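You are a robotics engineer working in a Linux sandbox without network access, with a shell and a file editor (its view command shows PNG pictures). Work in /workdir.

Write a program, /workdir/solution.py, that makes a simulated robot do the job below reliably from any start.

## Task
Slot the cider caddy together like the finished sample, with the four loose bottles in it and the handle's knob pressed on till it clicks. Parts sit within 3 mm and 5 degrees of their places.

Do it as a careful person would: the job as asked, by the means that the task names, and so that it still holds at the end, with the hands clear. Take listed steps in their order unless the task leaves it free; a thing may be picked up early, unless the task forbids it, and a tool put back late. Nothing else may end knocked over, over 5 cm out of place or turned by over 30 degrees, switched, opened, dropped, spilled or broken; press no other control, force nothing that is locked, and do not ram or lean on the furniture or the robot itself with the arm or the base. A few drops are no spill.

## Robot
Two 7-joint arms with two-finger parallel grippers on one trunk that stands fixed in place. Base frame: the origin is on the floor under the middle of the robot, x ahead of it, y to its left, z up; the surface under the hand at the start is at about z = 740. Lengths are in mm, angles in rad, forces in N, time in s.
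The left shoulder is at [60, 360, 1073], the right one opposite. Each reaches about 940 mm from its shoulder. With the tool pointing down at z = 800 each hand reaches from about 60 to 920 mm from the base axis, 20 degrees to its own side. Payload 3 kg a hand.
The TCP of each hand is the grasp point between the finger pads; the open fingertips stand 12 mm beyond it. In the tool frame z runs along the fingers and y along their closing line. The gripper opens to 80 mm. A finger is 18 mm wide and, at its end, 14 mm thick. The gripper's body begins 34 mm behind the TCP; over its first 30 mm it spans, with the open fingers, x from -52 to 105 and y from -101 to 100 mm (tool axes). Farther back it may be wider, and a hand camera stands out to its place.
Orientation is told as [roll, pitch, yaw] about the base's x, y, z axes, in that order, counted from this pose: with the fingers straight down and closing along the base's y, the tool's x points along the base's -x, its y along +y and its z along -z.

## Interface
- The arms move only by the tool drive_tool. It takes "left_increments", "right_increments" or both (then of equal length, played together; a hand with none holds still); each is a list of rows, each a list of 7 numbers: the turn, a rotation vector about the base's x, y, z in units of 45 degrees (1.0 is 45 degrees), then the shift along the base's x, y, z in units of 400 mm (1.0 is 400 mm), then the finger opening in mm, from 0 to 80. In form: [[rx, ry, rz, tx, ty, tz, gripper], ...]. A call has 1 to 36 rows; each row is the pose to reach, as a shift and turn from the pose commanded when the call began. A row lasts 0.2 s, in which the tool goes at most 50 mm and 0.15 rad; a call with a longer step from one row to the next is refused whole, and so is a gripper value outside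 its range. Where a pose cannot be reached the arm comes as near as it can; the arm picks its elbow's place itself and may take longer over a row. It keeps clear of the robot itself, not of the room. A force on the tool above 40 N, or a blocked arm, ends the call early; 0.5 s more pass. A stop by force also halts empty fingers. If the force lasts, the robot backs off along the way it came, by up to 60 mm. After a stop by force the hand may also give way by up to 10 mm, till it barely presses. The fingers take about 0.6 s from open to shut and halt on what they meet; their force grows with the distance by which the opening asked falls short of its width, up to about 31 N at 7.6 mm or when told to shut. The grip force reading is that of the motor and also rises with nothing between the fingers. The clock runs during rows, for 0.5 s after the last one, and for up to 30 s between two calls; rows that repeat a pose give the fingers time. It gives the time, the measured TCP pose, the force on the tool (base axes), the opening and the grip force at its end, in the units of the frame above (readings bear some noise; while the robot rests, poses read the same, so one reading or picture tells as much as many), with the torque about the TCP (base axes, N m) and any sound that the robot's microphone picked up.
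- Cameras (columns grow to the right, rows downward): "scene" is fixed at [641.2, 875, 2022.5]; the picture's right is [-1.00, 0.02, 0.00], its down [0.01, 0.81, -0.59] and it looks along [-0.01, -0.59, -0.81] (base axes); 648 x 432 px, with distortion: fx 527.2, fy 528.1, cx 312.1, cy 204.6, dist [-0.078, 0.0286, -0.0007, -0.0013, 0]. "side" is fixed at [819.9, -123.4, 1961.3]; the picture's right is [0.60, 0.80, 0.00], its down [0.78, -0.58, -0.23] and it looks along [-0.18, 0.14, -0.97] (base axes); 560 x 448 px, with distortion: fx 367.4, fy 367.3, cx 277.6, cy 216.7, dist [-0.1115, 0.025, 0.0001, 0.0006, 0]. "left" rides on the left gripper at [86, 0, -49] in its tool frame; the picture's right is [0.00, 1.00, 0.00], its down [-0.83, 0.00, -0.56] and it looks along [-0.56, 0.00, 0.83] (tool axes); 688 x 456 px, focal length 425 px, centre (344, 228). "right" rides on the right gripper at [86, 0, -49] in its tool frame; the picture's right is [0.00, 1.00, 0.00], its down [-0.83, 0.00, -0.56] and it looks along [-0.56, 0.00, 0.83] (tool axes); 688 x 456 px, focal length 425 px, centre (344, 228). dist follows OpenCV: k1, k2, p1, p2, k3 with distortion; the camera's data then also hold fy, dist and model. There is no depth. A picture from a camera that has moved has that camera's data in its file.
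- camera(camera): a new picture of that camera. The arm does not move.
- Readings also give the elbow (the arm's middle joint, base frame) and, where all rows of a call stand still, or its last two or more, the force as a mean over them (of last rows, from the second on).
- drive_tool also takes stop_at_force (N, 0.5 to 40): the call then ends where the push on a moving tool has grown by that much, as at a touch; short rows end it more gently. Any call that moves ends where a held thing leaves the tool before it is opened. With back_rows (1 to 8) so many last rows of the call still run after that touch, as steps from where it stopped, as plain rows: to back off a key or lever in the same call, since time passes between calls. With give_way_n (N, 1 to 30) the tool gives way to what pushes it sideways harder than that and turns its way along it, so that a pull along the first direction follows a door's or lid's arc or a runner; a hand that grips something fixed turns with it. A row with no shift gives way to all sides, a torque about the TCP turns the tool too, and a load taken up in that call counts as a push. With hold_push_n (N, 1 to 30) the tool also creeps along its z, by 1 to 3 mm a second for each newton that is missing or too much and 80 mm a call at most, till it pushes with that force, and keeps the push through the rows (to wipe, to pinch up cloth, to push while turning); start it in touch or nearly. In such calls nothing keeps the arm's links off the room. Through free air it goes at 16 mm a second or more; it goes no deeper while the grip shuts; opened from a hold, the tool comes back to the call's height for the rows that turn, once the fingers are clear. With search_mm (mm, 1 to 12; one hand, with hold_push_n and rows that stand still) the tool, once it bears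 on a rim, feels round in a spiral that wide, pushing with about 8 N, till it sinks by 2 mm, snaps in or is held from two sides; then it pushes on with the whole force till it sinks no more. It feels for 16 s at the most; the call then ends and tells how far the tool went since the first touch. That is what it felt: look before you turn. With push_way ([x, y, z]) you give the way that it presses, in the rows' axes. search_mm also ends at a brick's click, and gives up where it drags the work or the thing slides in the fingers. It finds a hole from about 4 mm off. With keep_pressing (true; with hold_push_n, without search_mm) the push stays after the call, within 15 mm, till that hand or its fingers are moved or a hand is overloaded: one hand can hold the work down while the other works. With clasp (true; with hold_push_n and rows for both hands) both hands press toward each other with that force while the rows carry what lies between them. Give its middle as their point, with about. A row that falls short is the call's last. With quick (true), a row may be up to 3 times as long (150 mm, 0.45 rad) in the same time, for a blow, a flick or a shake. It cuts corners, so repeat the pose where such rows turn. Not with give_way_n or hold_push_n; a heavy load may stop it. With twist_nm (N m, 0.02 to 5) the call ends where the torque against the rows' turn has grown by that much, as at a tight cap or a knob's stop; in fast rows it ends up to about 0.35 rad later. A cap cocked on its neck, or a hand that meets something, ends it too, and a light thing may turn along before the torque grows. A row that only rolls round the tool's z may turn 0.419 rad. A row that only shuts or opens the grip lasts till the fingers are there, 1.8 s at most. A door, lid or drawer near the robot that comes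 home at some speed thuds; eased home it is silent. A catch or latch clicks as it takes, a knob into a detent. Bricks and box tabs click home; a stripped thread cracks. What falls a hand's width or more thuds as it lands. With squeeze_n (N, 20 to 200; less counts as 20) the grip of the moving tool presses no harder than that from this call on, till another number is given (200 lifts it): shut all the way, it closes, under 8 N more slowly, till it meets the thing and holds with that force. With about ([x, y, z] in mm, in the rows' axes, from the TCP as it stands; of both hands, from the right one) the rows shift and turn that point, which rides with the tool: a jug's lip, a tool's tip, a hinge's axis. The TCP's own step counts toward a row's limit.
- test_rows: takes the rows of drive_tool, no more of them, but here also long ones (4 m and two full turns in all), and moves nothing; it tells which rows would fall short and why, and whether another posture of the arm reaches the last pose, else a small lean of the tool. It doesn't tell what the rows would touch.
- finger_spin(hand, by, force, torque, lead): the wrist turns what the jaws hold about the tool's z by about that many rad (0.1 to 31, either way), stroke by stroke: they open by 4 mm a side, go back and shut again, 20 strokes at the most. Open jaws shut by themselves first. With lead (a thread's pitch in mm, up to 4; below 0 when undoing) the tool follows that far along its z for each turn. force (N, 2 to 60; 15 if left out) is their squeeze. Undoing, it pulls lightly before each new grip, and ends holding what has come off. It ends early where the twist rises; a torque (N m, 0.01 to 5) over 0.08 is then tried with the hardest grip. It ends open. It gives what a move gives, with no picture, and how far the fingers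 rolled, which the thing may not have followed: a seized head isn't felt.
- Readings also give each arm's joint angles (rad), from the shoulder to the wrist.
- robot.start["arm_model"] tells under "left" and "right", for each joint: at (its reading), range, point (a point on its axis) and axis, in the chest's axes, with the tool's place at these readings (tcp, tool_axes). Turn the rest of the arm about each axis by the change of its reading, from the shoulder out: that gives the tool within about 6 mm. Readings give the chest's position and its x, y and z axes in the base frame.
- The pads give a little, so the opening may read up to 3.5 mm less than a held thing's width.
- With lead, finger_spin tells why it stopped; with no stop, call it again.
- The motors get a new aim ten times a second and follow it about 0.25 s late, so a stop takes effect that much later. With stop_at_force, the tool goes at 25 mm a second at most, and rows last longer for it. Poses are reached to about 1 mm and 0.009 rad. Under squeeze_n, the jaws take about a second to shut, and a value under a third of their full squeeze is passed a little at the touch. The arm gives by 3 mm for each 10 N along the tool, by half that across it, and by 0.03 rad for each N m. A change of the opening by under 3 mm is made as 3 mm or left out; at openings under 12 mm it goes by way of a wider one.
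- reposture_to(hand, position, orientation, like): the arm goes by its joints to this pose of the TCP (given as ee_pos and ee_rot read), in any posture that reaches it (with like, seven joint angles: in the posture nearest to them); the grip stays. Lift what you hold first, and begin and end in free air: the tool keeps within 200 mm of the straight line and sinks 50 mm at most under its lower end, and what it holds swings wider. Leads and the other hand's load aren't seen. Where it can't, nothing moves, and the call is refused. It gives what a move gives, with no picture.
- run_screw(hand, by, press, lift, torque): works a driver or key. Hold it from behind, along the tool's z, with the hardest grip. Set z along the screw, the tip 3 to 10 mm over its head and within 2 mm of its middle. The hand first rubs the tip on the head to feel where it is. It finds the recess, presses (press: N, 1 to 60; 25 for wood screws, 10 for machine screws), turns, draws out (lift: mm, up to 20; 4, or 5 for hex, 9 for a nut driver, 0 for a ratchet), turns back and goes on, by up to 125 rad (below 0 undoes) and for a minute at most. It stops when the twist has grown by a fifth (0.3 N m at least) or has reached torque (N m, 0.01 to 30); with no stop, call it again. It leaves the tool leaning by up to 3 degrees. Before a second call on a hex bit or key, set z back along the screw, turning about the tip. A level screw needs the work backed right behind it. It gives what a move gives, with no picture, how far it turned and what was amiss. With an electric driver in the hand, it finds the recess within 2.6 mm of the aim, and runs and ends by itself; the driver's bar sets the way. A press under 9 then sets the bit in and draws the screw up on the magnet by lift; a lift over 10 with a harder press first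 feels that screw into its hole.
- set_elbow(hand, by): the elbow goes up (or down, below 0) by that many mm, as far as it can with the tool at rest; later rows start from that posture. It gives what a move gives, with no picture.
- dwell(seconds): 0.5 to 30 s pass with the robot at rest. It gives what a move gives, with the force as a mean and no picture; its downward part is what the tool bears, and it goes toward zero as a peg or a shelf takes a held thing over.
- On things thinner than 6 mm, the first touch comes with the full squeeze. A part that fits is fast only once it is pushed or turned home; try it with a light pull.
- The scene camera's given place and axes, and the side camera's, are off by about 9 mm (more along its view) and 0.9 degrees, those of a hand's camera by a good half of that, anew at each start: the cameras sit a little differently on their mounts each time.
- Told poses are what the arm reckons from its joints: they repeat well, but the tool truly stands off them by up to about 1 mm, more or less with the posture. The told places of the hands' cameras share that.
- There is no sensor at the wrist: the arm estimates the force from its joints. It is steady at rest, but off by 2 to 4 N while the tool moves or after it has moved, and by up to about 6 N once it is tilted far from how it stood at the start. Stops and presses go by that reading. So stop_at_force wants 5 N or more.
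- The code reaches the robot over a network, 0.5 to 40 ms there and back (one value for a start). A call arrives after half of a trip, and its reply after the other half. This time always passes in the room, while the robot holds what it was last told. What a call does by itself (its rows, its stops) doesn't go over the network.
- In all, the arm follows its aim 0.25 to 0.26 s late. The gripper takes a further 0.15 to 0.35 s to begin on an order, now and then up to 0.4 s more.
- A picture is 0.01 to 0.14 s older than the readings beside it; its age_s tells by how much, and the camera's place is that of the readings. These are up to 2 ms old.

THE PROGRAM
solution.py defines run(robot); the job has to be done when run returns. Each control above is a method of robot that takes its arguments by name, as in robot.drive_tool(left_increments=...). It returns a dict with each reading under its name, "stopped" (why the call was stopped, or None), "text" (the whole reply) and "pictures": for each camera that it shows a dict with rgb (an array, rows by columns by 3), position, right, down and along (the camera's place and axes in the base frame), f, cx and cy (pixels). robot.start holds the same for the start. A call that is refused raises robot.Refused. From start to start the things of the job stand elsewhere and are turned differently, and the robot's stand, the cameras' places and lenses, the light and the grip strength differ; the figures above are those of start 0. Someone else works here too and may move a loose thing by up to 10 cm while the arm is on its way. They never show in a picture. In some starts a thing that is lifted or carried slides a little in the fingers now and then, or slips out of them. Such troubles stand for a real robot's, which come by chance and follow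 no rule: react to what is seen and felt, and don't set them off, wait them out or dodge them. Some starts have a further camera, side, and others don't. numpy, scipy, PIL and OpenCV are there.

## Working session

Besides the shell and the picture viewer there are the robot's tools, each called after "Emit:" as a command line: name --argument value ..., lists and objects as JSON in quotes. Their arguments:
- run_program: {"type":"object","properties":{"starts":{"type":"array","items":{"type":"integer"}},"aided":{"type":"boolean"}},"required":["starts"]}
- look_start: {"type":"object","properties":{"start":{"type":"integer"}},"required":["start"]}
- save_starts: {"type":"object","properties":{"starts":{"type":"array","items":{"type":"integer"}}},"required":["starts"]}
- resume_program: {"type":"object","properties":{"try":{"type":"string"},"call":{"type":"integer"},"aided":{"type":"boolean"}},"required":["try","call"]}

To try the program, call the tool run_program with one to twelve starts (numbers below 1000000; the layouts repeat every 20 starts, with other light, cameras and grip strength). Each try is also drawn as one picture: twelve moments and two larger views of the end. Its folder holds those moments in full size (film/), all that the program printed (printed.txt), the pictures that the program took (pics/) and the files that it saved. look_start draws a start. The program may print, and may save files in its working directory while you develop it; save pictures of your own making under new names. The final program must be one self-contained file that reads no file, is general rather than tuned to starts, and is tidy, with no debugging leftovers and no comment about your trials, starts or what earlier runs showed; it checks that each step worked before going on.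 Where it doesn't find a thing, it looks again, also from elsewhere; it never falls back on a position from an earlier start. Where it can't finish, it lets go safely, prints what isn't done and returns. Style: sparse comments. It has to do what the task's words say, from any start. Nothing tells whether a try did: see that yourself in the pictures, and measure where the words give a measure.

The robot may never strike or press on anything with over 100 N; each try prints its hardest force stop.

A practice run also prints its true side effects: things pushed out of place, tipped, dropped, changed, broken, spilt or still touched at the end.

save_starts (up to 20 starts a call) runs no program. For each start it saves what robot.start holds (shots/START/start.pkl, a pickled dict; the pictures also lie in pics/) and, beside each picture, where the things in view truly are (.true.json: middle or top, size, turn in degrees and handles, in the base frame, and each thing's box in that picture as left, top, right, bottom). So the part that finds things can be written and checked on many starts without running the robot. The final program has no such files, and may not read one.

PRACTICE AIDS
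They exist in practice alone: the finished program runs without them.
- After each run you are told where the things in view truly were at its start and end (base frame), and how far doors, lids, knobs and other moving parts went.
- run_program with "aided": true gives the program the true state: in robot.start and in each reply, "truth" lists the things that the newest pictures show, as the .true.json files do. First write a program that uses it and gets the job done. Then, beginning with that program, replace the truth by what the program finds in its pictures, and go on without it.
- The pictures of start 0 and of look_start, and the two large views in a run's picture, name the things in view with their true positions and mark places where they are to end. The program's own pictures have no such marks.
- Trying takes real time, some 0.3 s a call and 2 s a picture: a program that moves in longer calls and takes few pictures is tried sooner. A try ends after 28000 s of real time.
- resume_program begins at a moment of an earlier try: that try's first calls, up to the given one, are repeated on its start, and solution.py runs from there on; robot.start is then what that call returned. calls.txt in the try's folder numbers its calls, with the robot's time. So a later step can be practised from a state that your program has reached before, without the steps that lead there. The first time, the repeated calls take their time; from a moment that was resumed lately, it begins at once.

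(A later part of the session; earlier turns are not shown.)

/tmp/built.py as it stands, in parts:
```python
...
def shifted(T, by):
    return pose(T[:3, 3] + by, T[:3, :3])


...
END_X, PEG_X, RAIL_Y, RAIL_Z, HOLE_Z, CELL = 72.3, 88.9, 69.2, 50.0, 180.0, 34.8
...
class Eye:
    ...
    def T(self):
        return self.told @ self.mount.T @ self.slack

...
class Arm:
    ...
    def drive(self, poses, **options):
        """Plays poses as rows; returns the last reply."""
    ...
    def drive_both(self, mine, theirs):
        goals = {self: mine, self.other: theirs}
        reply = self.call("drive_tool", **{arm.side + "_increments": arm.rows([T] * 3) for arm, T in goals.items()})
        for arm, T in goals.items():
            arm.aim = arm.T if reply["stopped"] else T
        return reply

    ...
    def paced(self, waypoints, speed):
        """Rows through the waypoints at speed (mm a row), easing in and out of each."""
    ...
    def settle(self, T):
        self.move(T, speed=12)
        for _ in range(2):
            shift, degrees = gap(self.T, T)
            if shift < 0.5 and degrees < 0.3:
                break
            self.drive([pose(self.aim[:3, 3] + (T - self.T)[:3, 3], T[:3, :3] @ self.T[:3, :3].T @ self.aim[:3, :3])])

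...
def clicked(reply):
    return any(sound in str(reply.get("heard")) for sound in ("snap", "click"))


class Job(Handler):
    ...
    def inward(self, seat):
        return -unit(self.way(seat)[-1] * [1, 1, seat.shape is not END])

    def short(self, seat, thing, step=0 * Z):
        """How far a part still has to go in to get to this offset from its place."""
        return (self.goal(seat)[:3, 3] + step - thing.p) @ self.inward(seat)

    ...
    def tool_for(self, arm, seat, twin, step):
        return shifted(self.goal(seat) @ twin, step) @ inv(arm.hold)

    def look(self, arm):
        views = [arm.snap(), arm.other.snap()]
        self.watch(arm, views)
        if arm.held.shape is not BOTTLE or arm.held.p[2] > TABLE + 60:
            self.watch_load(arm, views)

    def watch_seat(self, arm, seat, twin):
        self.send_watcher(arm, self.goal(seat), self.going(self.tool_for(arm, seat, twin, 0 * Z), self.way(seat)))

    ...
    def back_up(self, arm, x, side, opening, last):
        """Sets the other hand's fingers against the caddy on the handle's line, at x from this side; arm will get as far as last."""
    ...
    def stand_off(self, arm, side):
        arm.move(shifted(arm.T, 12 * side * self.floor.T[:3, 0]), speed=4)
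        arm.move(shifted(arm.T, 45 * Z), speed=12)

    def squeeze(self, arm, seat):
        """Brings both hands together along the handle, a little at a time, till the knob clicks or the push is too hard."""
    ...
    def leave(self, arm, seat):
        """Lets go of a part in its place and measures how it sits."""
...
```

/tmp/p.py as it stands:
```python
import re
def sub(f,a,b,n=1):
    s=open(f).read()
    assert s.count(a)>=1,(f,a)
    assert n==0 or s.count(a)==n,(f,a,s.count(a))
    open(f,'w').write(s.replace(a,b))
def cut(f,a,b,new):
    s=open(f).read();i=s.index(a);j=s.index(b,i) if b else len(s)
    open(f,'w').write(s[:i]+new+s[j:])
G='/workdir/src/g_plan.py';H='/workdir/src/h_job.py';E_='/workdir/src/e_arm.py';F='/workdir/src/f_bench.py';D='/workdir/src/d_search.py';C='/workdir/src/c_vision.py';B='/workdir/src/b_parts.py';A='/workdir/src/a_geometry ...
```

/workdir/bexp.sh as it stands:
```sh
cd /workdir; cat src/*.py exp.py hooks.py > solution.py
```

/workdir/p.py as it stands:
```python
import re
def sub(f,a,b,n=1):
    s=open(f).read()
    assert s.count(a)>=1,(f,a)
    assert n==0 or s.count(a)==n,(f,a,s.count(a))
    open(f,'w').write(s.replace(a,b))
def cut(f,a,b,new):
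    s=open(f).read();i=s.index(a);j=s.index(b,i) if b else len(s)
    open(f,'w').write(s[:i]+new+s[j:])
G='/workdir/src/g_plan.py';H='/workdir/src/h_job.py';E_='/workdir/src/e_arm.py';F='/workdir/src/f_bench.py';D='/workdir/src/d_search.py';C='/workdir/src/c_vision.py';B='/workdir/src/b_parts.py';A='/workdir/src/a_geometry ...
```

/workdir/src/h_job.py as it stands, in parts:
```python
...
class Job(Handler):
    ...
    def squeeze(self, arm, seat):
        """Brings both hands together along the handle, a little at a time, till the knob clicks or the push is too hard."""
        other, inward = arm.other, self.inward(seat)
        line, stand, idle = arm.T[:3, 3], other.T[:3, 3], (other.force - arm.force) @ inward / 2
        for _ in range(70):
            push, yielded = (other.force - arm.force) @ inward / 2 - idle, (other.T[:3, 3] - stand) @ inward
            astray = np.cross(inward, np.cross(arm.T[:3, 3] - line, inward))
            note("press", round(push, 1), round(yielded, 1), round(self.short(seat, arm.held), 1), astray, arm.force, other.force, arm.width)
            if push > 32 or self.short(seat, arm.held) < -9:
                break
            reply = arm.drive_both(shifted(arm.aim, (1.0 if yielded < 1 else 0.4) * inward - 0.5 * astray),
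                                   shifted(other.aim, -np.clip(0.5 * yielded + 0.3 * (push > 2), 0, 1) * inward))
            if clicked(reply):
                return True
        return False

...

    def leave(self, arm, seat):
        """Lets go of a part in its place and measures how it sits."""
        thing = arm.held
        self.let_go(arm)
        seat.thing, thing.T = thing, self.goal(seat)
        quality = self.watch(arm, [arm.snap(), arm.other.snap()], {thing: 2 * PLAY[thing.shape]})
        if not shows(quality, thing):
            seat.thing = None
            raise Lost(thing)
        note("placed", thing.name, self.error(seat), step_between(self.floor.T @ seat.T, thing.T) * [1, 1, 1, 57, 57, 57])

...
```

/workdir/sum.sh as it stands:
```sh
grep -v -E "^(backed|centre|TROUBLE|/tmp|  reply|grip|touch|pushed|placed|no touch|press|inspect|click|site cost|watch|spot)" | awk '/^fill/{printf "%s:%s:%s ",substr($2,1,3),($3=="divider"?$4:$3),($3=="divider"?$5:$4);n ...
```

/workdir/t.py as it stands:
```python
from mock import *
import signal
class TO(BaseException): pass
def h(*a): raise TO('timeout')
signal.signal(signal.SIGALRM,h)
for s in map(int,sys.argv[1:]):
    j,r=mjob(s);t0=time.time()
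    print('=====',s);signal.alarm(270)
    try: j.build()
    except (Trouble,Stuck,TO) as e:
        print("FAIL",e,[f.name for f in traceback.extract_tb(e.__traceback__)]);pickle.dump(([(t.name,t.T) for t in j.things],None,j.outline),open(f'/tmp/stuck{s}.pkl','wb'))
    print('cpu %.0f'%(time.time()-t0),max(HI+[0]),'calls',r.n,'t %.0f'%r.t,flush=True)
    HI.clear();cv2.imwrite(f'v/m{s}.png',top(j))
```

```bash
cd /workdir && tail -60 runs/021_start0/notes.txt | cut -c1-230
```

```text
watch 0.90 floor 0.81/156 [ 0.2 -0.2  0.2  0.   0.1 -0.1] bottle 0.66/59 [-0.  0. -0.  0.  0.  0.]
pushed False [-0.8 -1.8  2.4] [-0.1 -0.7  0.7] 0.46358055671673776
watch 0.90 floor 0.80/153 [-0.2 -0.  -0.   0.   0.1  0.1] bottle 0.76/154 [ 1.7 -0.3 -0.  -0.   0.1  0.1]
placed bottle [1.86 0.06] [ 1.78 -0.28 -0.02 -0.03  0.05  0.  ]
--- step 19 call 643 pic 188 cpu 146
watch 0.88 floor 0.70/293 [ 0.4  0.1 -0.1  0.   0.1  0. ] floor 0.70/293 [ 0.4  0.1 -0.1  0.   0.1  0. ] end 0.89/835 [-0.1  0.3 -0.1  0.1  0.   0.1] end 0.87/735 [ 0.2  0.   0.1 -0.1 -0.1  0.1] peg 0.94/101 [ 0.1  0.3  0.2  0.2  
inspect lower divider 0.9/0.3 upper divider 1.1/0.4 end 0.8/0.1 end 0.7/0.1 peg 0.7/0.3 peg 0.8/0.9 rail 0.4/0.7 rail 0.2/0.6 bottle 1.5/0.1 bottle 0.8/0.0 bottle 1.2/0.1 bottle 1.6/0.1
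fill handle left 3.9 [-4.   0.   3.2] [ 1.  0. -0.]
spot handle [  0.76 135.  ] [-0.2   0.44 -0.2   0.   -0.   -0.  ]
spot handle [ 0.86 80.  ] [-0.08 -0.18 -0.14 -0.   -0.   -0.  ]
grip handle 26.6 [-0.43 -0.71  0.42  0.    0.    0.01]
watch 0.88 floor 0.82/182 [-0.9  0.3  0.1  0.   0.   0. ] handle 0.99/189 [ 0.1  0.2  0.2 -0.4  0.1 -0. ]
watch 0.87 floor 0.78/184 [-0.2 -0.2  0.1 -0.  -0.  -0. ] handle 0.99/189 [ 0.1  0.   0.1 -0.2  0.1 -0. ]
watch 0.87 floor 0.79/188 [-0.   0.1  0.   0.  -0.   0.1] handle 0.99/189 [-0.2  0.  -0.2  0.   0.1  0. ]
watch 0.90 floor 0.90/112 [ 0.4  0.1  0.1  0.   0.  -0.1] handle 1.00/11 [-0.3 -0.  -0.2 -0.   0.6  0. ]
backed up 0 12 [-0.22 -0.12  0.64 -0.   -0.    0.  ]
watch 0.94 floor 0.96/113 [-0.1  0.5 -0.2  0.   0.  -0. ] handle 0.91/43 [ 1.5 -0.1  2.1  0.1 -0.9 -0. ]
pushed False [ 0.3 -0.1 -0.3] [-1.7  0.   0.6] -2.2415111933153673
watch 0.93 floor 0.86/170 [ 0.  -0.2 -0.3 -0.   0.  -0.1] handle 0.93/207 [-0.7  0.2  0.1  0.1  0.2  0. ]
placed handle [0.37 0.38] [-0.43 -0.46  0.32 -0.34  0.17  0.01]
--- step 20 call 709 pic 206 cpu 153
fill knob right 5.4 [ 0.  0. 17.] [ 0.  0. -1.]
spot knob [ 1. 50.] [ 0.7  -0.08  0.06 -0.   -0.01  0.  ]
spot knob [ 1. 54.] [ 0.    0.07  0.24 -0.   -0.01  0.01]
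grip knob 27.2 [-0.09  0.06 -0.61 -0.01 -0.   -0.  ]
watch 0.89 floor 0.47/32 [ 0.8 -0.4 -0.3  0.   0.   0.1] knob 0.92/72 [-0.1 -0.1  1.  -0.1 -1.1  0. ]
watch 0.89 floor 0.44/32 [-0.2  0.1 -0.3  0.  -0.  -0. ] knob 0.92/72 [ 0.  -0.   0.  -0.1 -0.2  0. ]
watch 0.88 floor 0.44/32 [ 0.  -0.1 -0.   0.   0.   0. ] knob 0.86/72 [-0.1  0.1 -0.1  0.1  0.6  0. ]
watch 0.88 floor 0.91/56 [ 0.   0.1 -0.1  0.   0.  -0. ] knob 1.00/15 [ 0.7 -0.  -0.6 -0.   0.3 -0. ]
backed up 180 12 [-0.14 -0.13  0.49  0.   -0.   -0.  ]
watch 0.92 floor 0.88/58 [ 0.2  0.1 -0.1  0.  -0.  -0. ] knob 0.93/15 [ 0.1 -0.  -0.1  0.   0.  -0. ]
press 0.0 0.0 5.7 [0. 0. 0.] [-0.3  1.4  1.9] [ 0.2 -0.4 -0.5] 27.2
press -0.1 0.0 4.5 [ 0.1 -0.   0.1] [-0.2  1.4  1.9] [ 0.1 -0.6 -0.6] 27.2
press -0.2 0.0 3.6 [-0.11  0.    0.1 ] [0.  1.7 2. ] [ 0.3 -0.4 -0.5] 27.2
press -0.2 0.0 2.3 [ 0.19 -0.    0.11] [-0.1  1.6  2. ] [ 0.  -0.5 -0.6] 27.2
press -0.2 0.0 1.4 [ 0.39 -0.   -0.19] [-0.4  1.7  1.7] [-0.1 -0.5 -0.5] 27.2
press 0.8 0.3 0.5 [ 0.19 -0.   -0.29] [-0.4  0.6  1.6] [ 0.   0.4 -0.8] 27.2
press 1.6 0.6 0.3 [-0.31  0.    0.51] [-0.1  0.2  1. ] [ 0.1  1.7 -0.7] 27.2
press 3.4 0.8 0.1 [ 0.28 -0.    0.31] [-0.3 -1.2  0.9] [ 0.   3.8 -0.5] 27.2
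press 5.1 0.8 -0.1 [-0.02 -0.   -0.49] [-0.1 -3.1  1.2] [ 0.   5.4 -0.4] 27.2
press 5.7 0.8 -0.1 [ 0.38 -0.   -0.39] [ 0.1 -3.8  1.1] [ 0.2  5.9 -0.1] 27.2
press 7.7 1.1 -0.5 [ 0.28 -0.   -0.19] [ 0.  -5.6  0.6] [0.3 8.1 0.2] 27.2
press 8.3 0.9 -0.2 [ 0.38 -0.   -0.19] [-0.1 -6.1  0.6] [0.1 8.8 0.2] 27.2
press 10.3 0.6 -0.1 [ 0.38 -0.   -0.19] [-0.1 -8.1  0.4] [-0.1 10.8  0. ] 27.2
press 11.6 0.8 -0.3 [ 0.18 -0.   -0.29] [ 0.3 -9.3  0.4] [ 0.1 12.2  0.5] 27.2
press 13.2 0.8 -0.5 [ 0.38 -0.   -0.59] [ -0.1 -11.1   1.4] [ 0.2 13.6  0.5] 27.2
press 13.3 -0.2 -1.7 [ 0.18 -0.   -0.49] [  0.1 -11.3   1.3] [ 0.4 13.6  0.5] 27.2
press 14.2 0.3 -2.0 [-0.12  0.    0.31] [ -0.4 -12.3   1.1] [ 0.2 14.4  0.4] 27.2
press 15.2 0.3 -2.0 [ 0.18 -0.   -0.09] [ -0.4 -13.2   1.3] [ 0.7 15.4  0.7] 27.2
  REPLY 769 ['heard snap']
watch 0.88 floor 0.75/114 [ 0.1 -0.3 -0.   0.1 -0.  -0.1] knob 0.74/23 [-0.8  0.1  0.7  0.1 -0.9 -0. ]
centre -2.449014377987668
watch 0.87 floor 0.91/34 [ 0.3  0.3 -0.   0.   0.   0. ] knob 0.00/14 [-0.6  0.1 -0.2  0.1  1.4 -0. ]
watch 0.87 floor 0.94/34 [0.3 0.3 0.  0.  0.  0. ] knob 1.00/12 [ 0.8 -0.   3.2 -0.1 -0.5 -0. ]
backed up 180 12 [-0.98 -0.01 -0.11 -0.   -0.    0.  ]
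watch 0.89 floor 0.74/113 [-0.4 -0.4 -0.3  0.  -0.   0.1] knob 0.64/42 [-1.4 -1.4  3.1 -0.1 -0.3 -0. ]
placed knob [2.75 0.65] [-0.01 -0.78  2.66 -0.64  0.12 -0.08]
--- step 21 call 792 pic 224 cpu 163
watch 0.87 floor 0.59/285 [ 0.   0.2 -0.   0.   0.  -0.1] floor 0.59/285 [ 0.   0.2 -0.   0.   0.  -0.1] end 0.87/637 [-0.3  0.1  0.1 -0.1  0.  -0.1] end 0.89/715 [ 0.2 -0.5  0.3 -0.2 -0.   0. ] peg 0.89/97 [-0.3  0.  -0.   0.1 -0
inspect lower divider 0.9/0.3 upper divider 1.1/0.4 end 1.3/0.6 end 0.5/0.0 peg 0.8/0.4 peg 0.9/0.3 rail 0.4/0.5 rail 0.3/0.5 bottle 1.4/0.1 bottle 0.9/0.0 bottle 1.1/0.1 bottle 1.5/0.2 handle 2.0/0.5 knob 2.7/0.7
```

```bash
cd /workdir && for s in 2 4 7; do echo "== $s"; grep -E "^(centre|backed|placed (handle|knob)|inspect|fill knob)" runs/021_start$s/notes.txt | tail -9 | cut -c1-330; grep -B3 "heard snap" runs/021_start$s/notes.txt | tail -4| cut -c1-100; done; cat tr.py
```

```text
== 2
inspect lower divider 0.5/0.3 upper divider 1.9/0.6 end 1.3/0.1 end 0.6/0.1 peg 1.2/0.3 peg 0.6/0.5 rail 1.1/0.3 rail 0.9/0.1 bottle 0.9/0.1 bottle 1.1/0.1 bottle 1.3/0.1 bottle 1.7/0.1
backed up 0 12 [-0.25  0.66 -0.22  0.    0.    0.  ]
placed handle [1.56 0.13] [ 0.28  1.45  0.53 -0.01 -0.13  0.  ]
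fill knob right 6.1 [ 0.  0. 17.] [ 0.  0. -1.]
backed up 180 12 [-0.29  0.32 -0.56 -0.    0.01 -0.  ]
centre 0.7522594885714592
backed up 180 16 [-0.26 -0.62 -0.08  0.    0.    0.  ]
placed knob [1.25 0.36] [ 0.11  1.    0.73 -0.1  -0.35 -0.  ]
inspect lower divider 0.5/0.3 upper divider 1.9/0.6 end 1.4/0.3 end 1.1/1.1 peg 1.2/0.6 peg 1.2/0.2 rail 0.9/0.2 rail 1.0/0.2 bottle 0.9/0.1 bottle 0.8/0.1 bottle 0.9/0.1 bottle 2.0/0.1 handle 1.8/0.0 knob 1.2/0.4
press 3.2 0.8 1.8 [ 0.02 -0.    0.2 ] [-1.  -4.4 -3.3] [2.6 4.4 0. ] 27.0
press 3.6 1.1 1.5 [ 0.28 -0.04  0.1 ] [-1.2 -4.7 -3.4] [2.4 4.9 0.1] 27.0
press 6.2 0.8 1.6 [-0.01  0.   -0.  ] [-1.2 -7.2 -2.8] [3.5 7.4 0.5] 27.0
  REPLY 712 ['heard snap']
== 4
inspect lower divider 0.5/0.3 upper divider 1.0/0.2 end 0.7/0.0 end 0.7/0.1 peg 1.2/0.6 peg 1.1/0.5 rail 0.8/0.2 rail 1.0/0.2 bottle 1.4/0.1 bottle 0.7/0.1 bottle 1.3/0.1 bottle 1.4/0.1
backed up 0 12 [-0.38 -1.18 -0.07  0.   -0.    0.  ]
placed handle [1.16 0.08] [-0.08  1.27  0.04  0.07  0.03 -0.02]
fill knob right 5.6 [ 0.  0. 17.] [ 0.  0. -1.]
backed up 180 12 [ 0.08  0.5   0.39 -0.   -0.    0.01]
centre 0.24671022782759516
backed up 180 12 [ 0.36 -0.99  0.16 -0.    0.    0.  ]
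placed knob [1.4  0.37] [ 0.1   1.27  0.63  0.07 -0.36 -0.03]
inspect lower divider 0.5/0.3 upper divider 1.0/0.2 end 1.0/0.2 end 0.8/0.1 peg 1.4/0.4 peg 1.1/0.6 rail 1.3/0.3 rail 1.3/0.1 bottle 1.0/0.1 bottle 1.2/0.1 bottle 0.7/0.1 bottle 0.8/0.1 handle 1.6/0.3 knob 1.2/0.3
press 16.3 0.7 0.3 [ 0.43 -0.19 -0.09] [ -7.6 -10.8   1.3] [ 6.8 14.   1. ] 26.9
press 17.6 0.8 -0.1 [ 0.49 -0.21 -0.09] [ -8.2 -12.1   1.1] [ 6.6 15.5  1. ] 26.9
press 18.9 0.3 -0.3 [-0.2   0.09  0.11] [ -8.4 -13.    1.2] [ 7.  17.1  1.7] 26.9
  REPLY 741 ['heard snap']
== 7
inspect lower divider 2.5/0.1 upper divider 2.2/0.8 end 0.3/0.1 end 0.2/0.1 peg 0.9/1.1 peg 0.9/0.6 rail 0.7/0.2 rail 0.3/0.2 bottle 1.6/0.0 bottle 0.7/0.1 bottle 1.2/0.0 bottle 0.5/0.1
backed up 0 12 [ 0.84  0.12 -0.1   0.   -0.   -0.  ]
placed handle [0.98 0.06] [-0.19  0.26  0.91 -0.05  0.03  0.03]
fill knob right 5.1 [ 0.  0. 17.] [ 0.  0. -1.]
backed up 180 12 [-0.04  0.01 -0.09  0.    0.    0.  ]
centre 0.2813799431769756
backed up 180 12 [-0.04  0.25 -0.12  0.   -0.   -0.  ]
placed knob [0.67 0.41] [-0.01  0.58 -0.17 -0.33 -0.24  0.02]
inspect lower divider 2.5/0.1 upper divider 2.2/0.8 end 0.5/0.2 end 0.9/0.1 peg 0.9/0.7 peg 1.0/0.2 rail 0.6/0.5 rail 0.7/0.4 bottle 1.1/0.1 bottle 0.4/0.1 bottle 1.9/0.0 bottle 0.6/0.0 handle 1.1/0.6 knob 0.8/0.4
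press 15.3 0.9 1.0 [0.4 0.  0.1] [ -2.2 -17.2   7.7] [ 1.1 14.9  2.9] 27.0
press 17.5 1.0 0.9 [0.6 0.  0.1] [ -1.2 -19.5   7.9] [ 0.5 17.1  3.4] 27.0
press 19.6 0.9 0.8 [ 0.6  0.  -0. ] [ -1.9 -21.5   8.1] [ 0.2 19.2  3.7] 27.0
  REPLY 1177 ['heard snap']
# tr.py run start from to name... : truth of things at camera calls
import pickle,sys,numpy as np
log=pickle.load(open('/workdir/runs/%03d_start%s/log.pkl'%(int(sys.argv[1]),sys.argv[2]),'rb'))
last={};pic=0
for k,(n,kw,o) in enumerate(log):
    if n=='camera': pic+=1
    if not int(sys.argv[3])<=k<=int(sys.argv[4]) or not o or not o.get('truth'): continue
    row=[]
    for t in o['truth']:
        if any(w in t['name'] for w in sys.argv[5:]):
            s='%s %s y%s t%s'%(t['name'].split()[-1],' '.join('%g'%c for c in t['centre']),t['yaw'],t.get('tilt'))
            if s not in last: row.append(s);last[s]=1
    if row: print(k,'pic',pic,kw.get('camera'),'; '.join(row))
```

```bash
cd /workdir && cat > q.py <<'EOF'
from p import *
cut(H,"""        other, inward = arm.other, self.inward(seat)
        self.back_up(arm, seat.anchors[0]""","    def leave(","""        other, inward, home = arm.other, self.inward(seat), self.tool_for(arm, seat, twin, 0 * Z)
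        if self.clicked:
            arm.settle(home)
        else:
            self.back_up(arm, seat.anchors[0].T[0, 3], 1, 0, home)
            self.look(arm)
            reply = arm.drive(arm.paced([self.tool_for(arm, seat, twin, -5 * inward)], 2), stop_at_force=8)
            self.clicked = clicked(reply) or (self.short(seat, arm.held) < 9 and self.squeeze(arm, seat))
            arm.drive_both(arm.T, shifted(other.T, 0.5 * inward))
            self.stand_off(other, 1)
        if self.clicked:
            self.back_up(arm, END_X - 6, -1, 32, arm.T)
            self.stand_off(other, -1)
        self.watch_seat(arm, seat, twin)
        return self.clicked

""")
EOF
python3 q.py && sh bexp.sh && (python3 t.py 13 17 > /tmp/m1.txt 2>&1 & python3 t.py 1 5 > /tmp/m2.txt 2>&1; wait); cat /tmp/m1.txt /tmp/m2.txt | sh sum.sh
```

```text
#13 rehearsal [622.  24. 740.] 50.0 [0.   0.85 3.59 4.88 0.5  4.04 5.08 4.83 2.15 2.04 0.58 0.55 0.43 0.29 2.74 2.94]
[>peg right 1.6] (nw) slide holder [  0. -36.   0.] 3.3077754097086
low:left:3.6 upp:right:4.9 end:left:0.5 end:right:4.0 [>peg right 2.8] peg:left:6.7 [>peg right 7.1] peg:left:7.2 rai:left:2.1 rai:right:2.0 bot:left:1.1 bot:left:1.1 bot:right:1.1 bot:right:0.9 han:left:2.7 kno:right:5.2 cpu 94 324 calls 406 t 858

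#17 stuck at end
rehearsal [590.  64. 740.] 106.0 [ 0.    2.86  4.54  4.19  0.53 27.5 ]
rehearsal [582.  24. 740.] 98.0 [0.   0.68 4.35 4.14 0.61 0.48 4.1  3.67 2.07 2.35 0.44 0.33 0.54 0.47 1.26 0.67]
slide rack [-12.64  33.71  -0.11] 0.7626292823548828
low:left:4.4 upp:right:4.1 end:left:0.6 end:right:0.5 [>peg right 4.9] peg:left:6.0 [>bottle right 1.9] peg:right:5.4 rai:right:2.1 rai:left:2.4 bot:left:1.0 bot:right:1.8 bot:right:1.4 bot:left:1.7 han:left:1.3 kno:right:3.7 cpu 85 274 calls 391 t 825

#1 rehearsal [598. 120. 740.] 82.0 [0.   0.61 3.69 5.31 0.73 0.58 3.52 4.03 2.14 2.33 0.38 0.27 0.64 0.54 3.3  1.18]
[>peg right 1.5] [>knob left 5.7] low:left:3.7 upp:right:5.3 end:left:0.7 end:right:0.6 peg:left:8.1 [>bottle right 1.3] peg:right:6.1 rai:right:2.1 rai:left:2.3 bot:left:1.1 bot:left:1.8 bot:right:1.6 bot:right:2.9 han:left:3.3 [>knob left 9.8] kno:right:4.0 cpu 109 281 calls 421 t 899

#5 rehearsal [590. -56. 740.] 82.0 [0.   0.55 3.91 3.91 0.5  0.56 6.23 3.69 2.07 2.1  0.59 0.51 0.39 0.29 2.05 0.74]
[>bottle right 1.0] low:left:3.9 upp:right:3.9 end:left:0.5 end:right:0.6 [>peg right 2.6] peg:left:8.0 peg:right:7.7 rai:left:2.1 rai:right:2.1 bot:left:1.0 bot:left:1.3 bot:right:1.0 bot:right:1.2 han:left:2.0 kno:right:3.2 cpu 91 254 calls 380 t 809
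```

```bash
cd /workdir && echo 'INJECT={FLOOR:.15,LOWER:.2,UPPER:.2,END:.2,RAIL:.2,PEG:.15,BOTTLE:.15,HANDLE:.35,KNOB:.35}' > exp.py && sh bexp.sh && python3 -c "import solution" && rm -rf src_022 && cp -r src src_022
```

```text
(no output)
```

Emit:
run_program --starts '[5,6,8,9,10,11]' --aided true

```text
start 5: the program ran to its end; ended at 1668 s after 929 calls; force stops 0; side effects: none; picture: runs/022_start5/film.png
truly, at the start (base frame, mm): caddy floor middle [584.0, -97.0, 754.0], turned -9.0 degrees; caddy divider middle [698.0, 128.0, 778.0], turned 1.0 degrees; caddy divider middle [653.0, -280.0, 778.0], turned -5.0 degrees; caddy end middle [696.0, 238.0, 849.0], turned 1.0 degrees; locking peg middle [495.0, -423.0, 766.0], turned -156.0 degrees; caddy rail middle [697.0, 183.0, 773.0], turned 1.0 degrees; caddy end middle [643.0, -390.0, 849.0], turned -5.0 degrees; locking peg middle [841.0, -283.0, 766.0], turned -2.0 degrees; caddy rail middle [648.0, -335.0, 773.0], turned -5.0 degrees; pear cider bottle middle [738.0, 357.0, 806.0], turned -39.0 degrees; pear cider bottle middle [504.0, 346.0, 806.0], turned 114.0 degrees; pear cider bottle middle [617.0, -517.0, 806.0], turned 73.0 degrees; pear cider bottle middle [406.0, -211.0, 806.0], turned -25.0 degrees; caddy handle middle [478.0, 107.0, 764.0], turned 1.0 degrees; handle knob middle [736.0, -470.0, 751.0], turned 18.0 degrees; handle rest middle [479.0, 106.0, 752.0], turned -89.0 degrees
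truly, at the end (base frame, mm): caddy floor middle [590.0, -57.0, 754.0], turned 82.0 degrees; caddy divider middle [591.0, -58.0, 798.0], turned -98.0 degrees; caddy divider middle [591.0, -58.0, 798.0], turned -8.0 degrees; caddy end middle [601.0, 15.0, 841.0], turned -8.0 degrees; locking peg middle [603.0, 31.0, 770.0], turned -8.0 degrees; caddy rail middle [523.0, -47.0, 815.0], turned -98.0 degrees; caddy end middle [581.0, -128.0, 841.0], turned -8.0 degrees; locking peg middle [578.0, -145.0, 770.0], turned -8.0 degrees; caddy rail middle [659.0, -66.0, 815.0], turned 82.0 degrees; pear cider bottle middle [561.0, -19.0, 834.0], turned -152.0 degrees; pear cider bottle middle [629.0, -27.0, 834.0], turned 36.0 degrees; pear cider bottle middle [552.0, -86.0, 834.0], turned -171.0 degrees; pear cider bottle middle [619.0, -96.0, 834.0], turned -95.0 degrees; caddy handle middle [590.0, -56.0, 919.0], turned 172.0 degrees; handle knob middle [577.0, -145.0, 919.0], turned 172.0 degrees
Setback: no clear way for the right arm.
Setback: the end slipped out of the fingers.
Setback: the bottle slipped out of the fingers.
Setback: the handle slipped out of the fingers.
Setback: the knob slipped out of the fingers.
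Setback: the left arm was stopped: out of reach.
Setback: the left arm was stopped: out of reach.
The knob clicked home.

start 6: the program ran to its end; ended at 477 s after 285 calls; force stops 0; side effects: none; picture: runs/022_start6/film.png
truly, at the start (base frame, mm): caddy floor middle [574.0, 65.0, 754.0], turned 170.0 degrees; caddy divider middle [775.0, 297.0, 778.0], turned 21.0 degrees; caddy divider middle [648.0, -129.0, 778.0], turned 4.0 degrees; caddy end middle [737.0, 400.0, 849.0], turned 21.0 degrees; locking peg middle [573.0, -54.0, 766.0], turned 29.0 degrees; caddy rail middle [756.0, 348.0, 773.0], turned 21.0 degrees; caddy end middle [656.0, -239.0, 849.0], turned 4.0 degrees; locking peg middle [477.0, -250.0, 766.0], turned -54.0 degrees; caddy rail middle [652.0, -184.0, 773.0], turned 4.0 degrees; pear cider bottle middle [865.0, 516.0, 806.0], turned 77.0 degrees; pear cider bottle middle [537.0, 550.0, 806.0], turned 155.0 degrees; pear cider bottle middle [721.0, -352.0, 806.0], turned -18.0 degrees; pear cider bottle middle [430.0, -69.0, 806.0], turned 20.0 degrees; caddy handle middle [503.0, 308.0, 764.0], turned 2.0 degrees; handle knob middle [510.0, -328.0, 751.0], turned -62.0 degrees; grooved holder middle [652.0, -184.0, 754.0], turned -86.0 degrees
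truly, at the end (base frame, mm): caddy floor middle [615.0, 89.0, 754.0], turned 74.0 degrees; caddy divider middle [615.0, 89.0, 798.0], turned -106.0 degrees; caddy divider middle [616.0, 89.0, 798.0], turned -16.0 degrees; caddy end middle [635.0, 158.0, 841.0], turned -16.0 degrees; locking peg middle [600.0, -417.0, 766.0], turned 28.0 degrees; caddy rail middle [756.0, 348.0, 773.0], turned 21.0 degrees; caddy end middle [535.0, -66.0, 771.0], turned 26.0 degrees; locking peg middle [477.0, -250.0, 766.0], turned -54.0 degrees; caddy rail middle [648.0, -184.0, 773.0], turned 5.0 degrees; pear cider bottle middle [865.0, 516.0, 806.0], turned 77.0 degrees; pear cider bottle middle [537.0, 550.0, 806.0], turned 155.0 degrees; pear cider bottle middle [721.0, -352.0, 806.0], turned -18.0 degrees; pear cider bottle middle [430.0, -69.0, 806.0], turned 19.0 degrees; caddy handle middle [503.0, 308.0, 764.0], turned 2.0 degrees; handle knob middle [510.0, -328.0, 751.0], turned -62.0 degrees
Setback: the end slipped out of the fingers.
Cannot go on: no way to bring the end to its place.
Not done: one end is not in the caddy.
Not done: one peg is not in the caddy.
Not done: one peg is not in the caddy.
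Not done: one rail is not in the caddy.
Not done: one rail is not in the caddy.
Not done: one bottle is not in the caddy.
Not done: one bottle is not in the caddy.
Not done: one bottle is not in the caddy.
Not done: one bottle is not in the caddy.
Not done: one handle is not in the caddy.
Not done: one knob is not in the caddy.
Not done: the knob has not clicked home.

start 8: the program ran to its end; ended at 1529 s after 895 calls; force stops 0; side effects: caddy knob on the floor; picture: runs/022_start8/film.png
truly, at the start (base frame, mm): caddy floor middle [698.0, 58.0, 754.0], turned 83.0 degrees; caddy divider middle [843.0, 256.0, 778.0], turned 0.0 degrees; caddy divider middle [755.0, -135.0, 778.0], turned -9.0 degrees; caddy end middle [843.0, 366.0, 849.0], turned 0.0 degrees; locking peg middle [541.0, -190.0, 766.0], turned 90.0 degrees; caddy rail middle [843.0, 311.0, 773.0], turned 0.0 degrees; caddy end middle [738.0, -244.0, 849.0], turned -9.0 degrees; locking peg middle [938.0, -344.0, 766.0], turned 120.0 degrees; caddy rail middle [747.0, -189.0, 773.0], turned -9.0 degrees; pear cider bottle middle [909.0, 456.0, 806.0], turned 178.0 degrees; pear cider bottle middle [731.0, 556.0, 806.0], turned 15.0 degrees; pear cider bottle middle [806.0, -344.0, 806.0], turned -2.0 degrees; pear cider bottle middle [702.0, -438.0, 806.0], turned 109.0 degrees; caddy handle middle [571.0, 304.0, 764.0], turned -28.0 degrees; handle knob middle [630.0, -343.0, 751.0], turned 115.0 degrees; handle rest middle [572.0, 303.0, 752.0], turned -118.0 degrees
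truly, at the end (base frame, mm): caddy floor middle [694.0, 80.0, 754.0], turned 82.0 degrees; caddy divider middle [693.0, 79.0, 798.0], turned -98.0 degrees; caddy divider middle [694.0, 79.0, 798.0], turned -8.0 degrees; caddy end middle [703.0, 147.0, 841.0], turned -8.0 degrees; locking peg middle [706.0, 169.0, 770.0], turned -8.0 degrees; caddy rail middle [761.0, 68.0, 815.0], turned -98.0 degrees; caddy end middle [682.0, 7.0, 841.0], turned -8.0 degrees; locking peg middle [681.0, -9.0, 770.0], turned 172.0 degrees; caddy rail middle [625.0, 87.0, 815.0], turned 82.0 degrees; pear cider bottle middle [733.0, 110.0, 834.0], turned -129.0 degrees; pear cider bottle middle [664.0, 118.0, 834.0], turned -111.0 degrees; pear cider bottle middle [723.0, 41.0, 834.0], turned 123.0 degrees; pear cider bottle middle [656.0, 51.0, 834.0], turned -153.0 degrees; caddy handle middle [693.0, 80.0, 919.0], turned -8.0 degrees; handle knob middle [1214.0, -1480.0, 14.0], turned -79.0 degrees
Setback: the floor slipped out of the fingers.
Setback: the bottle slipped out of the fingers.
Setback: no clear way for the right arm.
Setback: no clear way for the right arm.
Setback: the knob slipped out of the fingers.
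Cannot go on: no way to bring the knob to its place.
Not done: one end sits 4.1 mm and 3.4 degrees off its place.
Not done: one knob is not in the caddy.
Not done: the knob has not clicked home.

start 9: the program ran to its end; ended at 1398 s after 851 calls; force stops 0; side effects: none; picture: runs/022_start9/film.png
truly, at the start (base frame, mm): caddy floor middle [628.0, 98.0, 754.0], turned -92.0 degrees; caddy divider middle [684.0, 254.0, 778.0], turned 2.0 degrees; caddy divider middle [609.0, -100.0, 778.0], turned 31.0 degrees; caddy end middle [680.0, 364.0, 849.0], turned 2.0 degrees; locking peg middle [510.0, 128.0, 766.0], turned 156.0 degrees; caddy rail middle [682.0, 309.0, 773.0], turned 2.0 degrees; caddy end middle [665.0, -194.0, 849.0], turned 31.0 degrees; locking peg middle [425.0, -227.0, 766.0], turned 33.0 degrees; caddy rail middle [637.0, -147.0, 773.0], turned 31.0 degrees; pear cider bottle middle [851.0, 479.0, 806.0], turned -132.0 degrees; pear cider bottle middle [565.0, 494.0, 806.0], turned 49.0 degrees; pear cider bottle middle [526.0, -314.0, 806.0], turned -65.0 degrees; pear cider bottle middle [727.0, -450.0, 806.0], turned 158.0 degrees; caddy handle middle [504.0, 337.0, 764.0], turned 10.0 degrees; handle knob middle [742.0, -306.0, 751.0], turned 0.0 degrees; handle rest middle [505.0, 337.0, 752.0], turned -80.0 degrees
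truly, at the end (base frame, mm): caddy floor middle [582.0, 95.0, 754.0], turned -50.0 degrees; caddy divider middle [583.0, 94.0, 798.0], turned -50.0 degrees; caddy divider middle [583.0, 94.0, 798.0], turned 40.0 degrees; caddy end middle [535.0, 151.0, 841.0], turned 40.0 degrees; locking peg middle [640.0, 26.0, 770.0], turned -140.0 degrees; caddy rail middle [529.0, 51.0, 815.0], turned -50.0 degrees; caddy end middle [628.0, 39.0, 841.0], turned 40.0 degrees; locking peg middle [525.0, 164.0, 770.0], turned 40.0 degrees; caddy rail middle [634.0, 139.0, 815.0], turned 130.0 degrees; pear cider bottle middle [585.0, 143.0, 834.0], turned -28.0 degrees; pear cider bottle middle [532.0, 100.0, 834.0], turned -30.0 degrees; pear cider bottle middle [579.0, 44.0, 834.0], turned 58.0 degrees; pear cider bottle middle [631.0, 90.0, 834.0], turned -87.0 degrees; caddy handle middle [581.0, 96.0, 919.0], turned 40.0 degrees; handle knob middle [639.0, 27.0, 919.0], turned -140.0 degrees
Setback: the peg is not where it was.
The knob clicked home.

start 10: the program ran to its end; ended at 1592 s after 984 calls; force stops 1, the hardest at 40 N; side effects: none; picture: runs/022_start10/film.png
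truly, at the start (base frame, mm): caddy floor middle [659.0, -70.0, 754.0], turned 58.0 degrees; caddy divider middle [791.0, 129.0, 778.0], turned 17.0 degrees; caddy divider middle [707.0, -315.0, 778.0], turned 0.0 degrees; caddy end middle [758.0, 234.0, 849.0], turned 17.0 degrees; locking peg middle [501.0, 20.0, 766.0], turned 108.0 degrees; caddy rail middle [775.0, 182.0, 773.0], turned 17.0 degrees; caddy end middle [706.0, -425.0, 849.0], turned 0.0 degrees; locking peg middle [562.0, -415.0, 766.0], turned 110.0 degrees; caddy rail middle [707.0, -370.0, 773.0], turned 0.0 degrees; pear cider bottle middle [759.0, 359.0, 806.0], turned 39.0 degrees; pear cider bottle middle [530.0, 371.0, 806.0], turned 173.0 degrees; pear cider bottle middle [703.0, -497.0, 806.0], turned 170.0 degrees; pear cider bottle middle [574.0, -484.0, 806.0], turned -167.0 degrees; caddy handle middle [535.0, 226.0, 764.0], turned 20.0 degrees; handle knob middle [489.0, -506.0, 751.0], turned 35.0 degrees; key holder middle [500.0, -290.0, 755.0], turned -90.0 degrees
truly, at the end (base frame, mm): caddy floor middle [590.0, -39.0, 754.0], turned 82.0 degrees; caddy divider middle [591.0, -37.0, 798.0], turned -98.0 degrees; caddy divider middle [591.0, -37.0, 798.0], turned -8.0 degrees; caddy end middle [601.0, 33.0, 841.0], turned -8.0 degrees; locking peg middle [603.0, 50.0, 770.0], turned 172.0 degrees; caddy rail middle [660.0, -47.0, 815.0], turned 82.0 degrees; caddy end middle [581.0, -110.0, 841.0], turned -8.0 degrees; locking peg middle [579.0, -127.0, 770.0], turned -8.0 degrees; caddy rail middle [523.0, -29.0, 815.0], turned 82.0 degrees; pear cider bottle middle [630.0, -11.0, 834.0], turned -37.0 degrees; pear cider bottle middle [562.0, 0.0, 834.0], turned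 75.0 degrees; pear cider bottle middle [621.0, -76.0, 834.0], turned -107.0 degrees; pear cider bottle middle [551.0, -67.0, 834.0], turned -55.0 degrees; caddy handle middle [591.0, -38.0, 919.0], turned -8.0 degrees; handle knob middle [578.0, -127.0, 919.0], turned 172.0 degrees
Setback: the end slipped out of the fingers.
Setback: the floor is not where it was.
Setback: the peg is not where it was.
Setback: the rail slipped out of the fingers.
The knob clicked home.

start 11: the program ran to its end; ended at 1719 s after 995 calls; force stops 0; side effects: none; picture: runs/022_start11/film.png
truly, at the start (base frame, mm): caddy floor middle [605.0, 80.0, 754.0], turned -85.0 degrees; caddy divider middle [683.0, 302.0, 778.0], turned -14.0 degrees; caddy divider middle [681.0, -121.0, 778.0], turned 19.0 degrees; caddy end middle [710.0, 409.0, 849.0], turned -14.0 degrees; locking peg middle [532.0, -329.0, 766.0], turned 5.0 degrees; caddy rail middle [696.0, 355.0, 773.0], turned -14.0 degrees; caddy end middle [717.0, -225.0, 849.0], turned 19.0 degrees; locking peg middle [713.0, -11.0, 766.0], turned 64.0 degrees; caddy rail middle [699.0, -173.0, 773.0], turned 19.0 degrees; pear cider bottle middle [783.0, 494.0, 806.0], turned -33.0 degrees; pear cider bottle middle [710.0, 582.0, 806.0], turned 32.0 degrees; pear cider bottle middle [668.0, -444.0, 806.0], turned 77.0 degrees; pear cider bottle middle [655.0, -324.0, 806.0], turned -73.0 degrees; caddy handle middle [474.0, 194.0, 764.0], turned -6.0 degrees; handle knob middle [771.0, -300.0, 751.0], turned 6.0 degrees; handle rest middle [475.0, 194.0, 752.0], turned -96.0 degrees
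truly, at the end (base frame, mm): caddy floor middle [590.0, 77.0, 754.0], turned -98.0 degrees; caddy divider middle [590.0, 78.0, 798.0], turned -98.0 degrees; caddy divider middle [590.0, 78.0, 798.0], turned -8.0 degrees; caddy end middle [601.0, 149.0, 841.0], turned -8.0 degrees; locking peg middle [603.0, 165.0, 770.0], turned 172.0 degrees; caddy rail middle [659.0, 67.0, 815.0], turned -98.0 degrees; caddy end middle [580.0, 5.0, 841.0], turned -8.0 degrees; locking peg middle [578.0, -12.0, 770.0], turned 172.0 degrees; caddy rail middle [522.0, 86.0, 815.0], turned 82.0 degrees; pear cider bottle middle [561.0, 117.0, 834.0], turned -153.0 degrees; pear cider bottle middle [630.0, 107.0, 834.0], turned -63.0 degrees; pear cider bottle middle [620.0, 39.0, 834.0], turned 144.0 degrees; pear cider bottle middle [552.0, 49.0, 834.0], turned 22.0 degrees; caddy handle middle [591.0, 78.0, 919.0], turned -8.0 degrees; handle knob middle [577.0, -12.0, 919.0], turned -9.0 degrees
Setback: the peg slipped out of the fingers.
Setback: the peg slipped out of the fingers.
Setback: the floor slipped out of the fingers.
Setback: the lower divider slipped out of the fingers.
Setback: the rail slipped out of the fingers.
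The knob clicked home.
```

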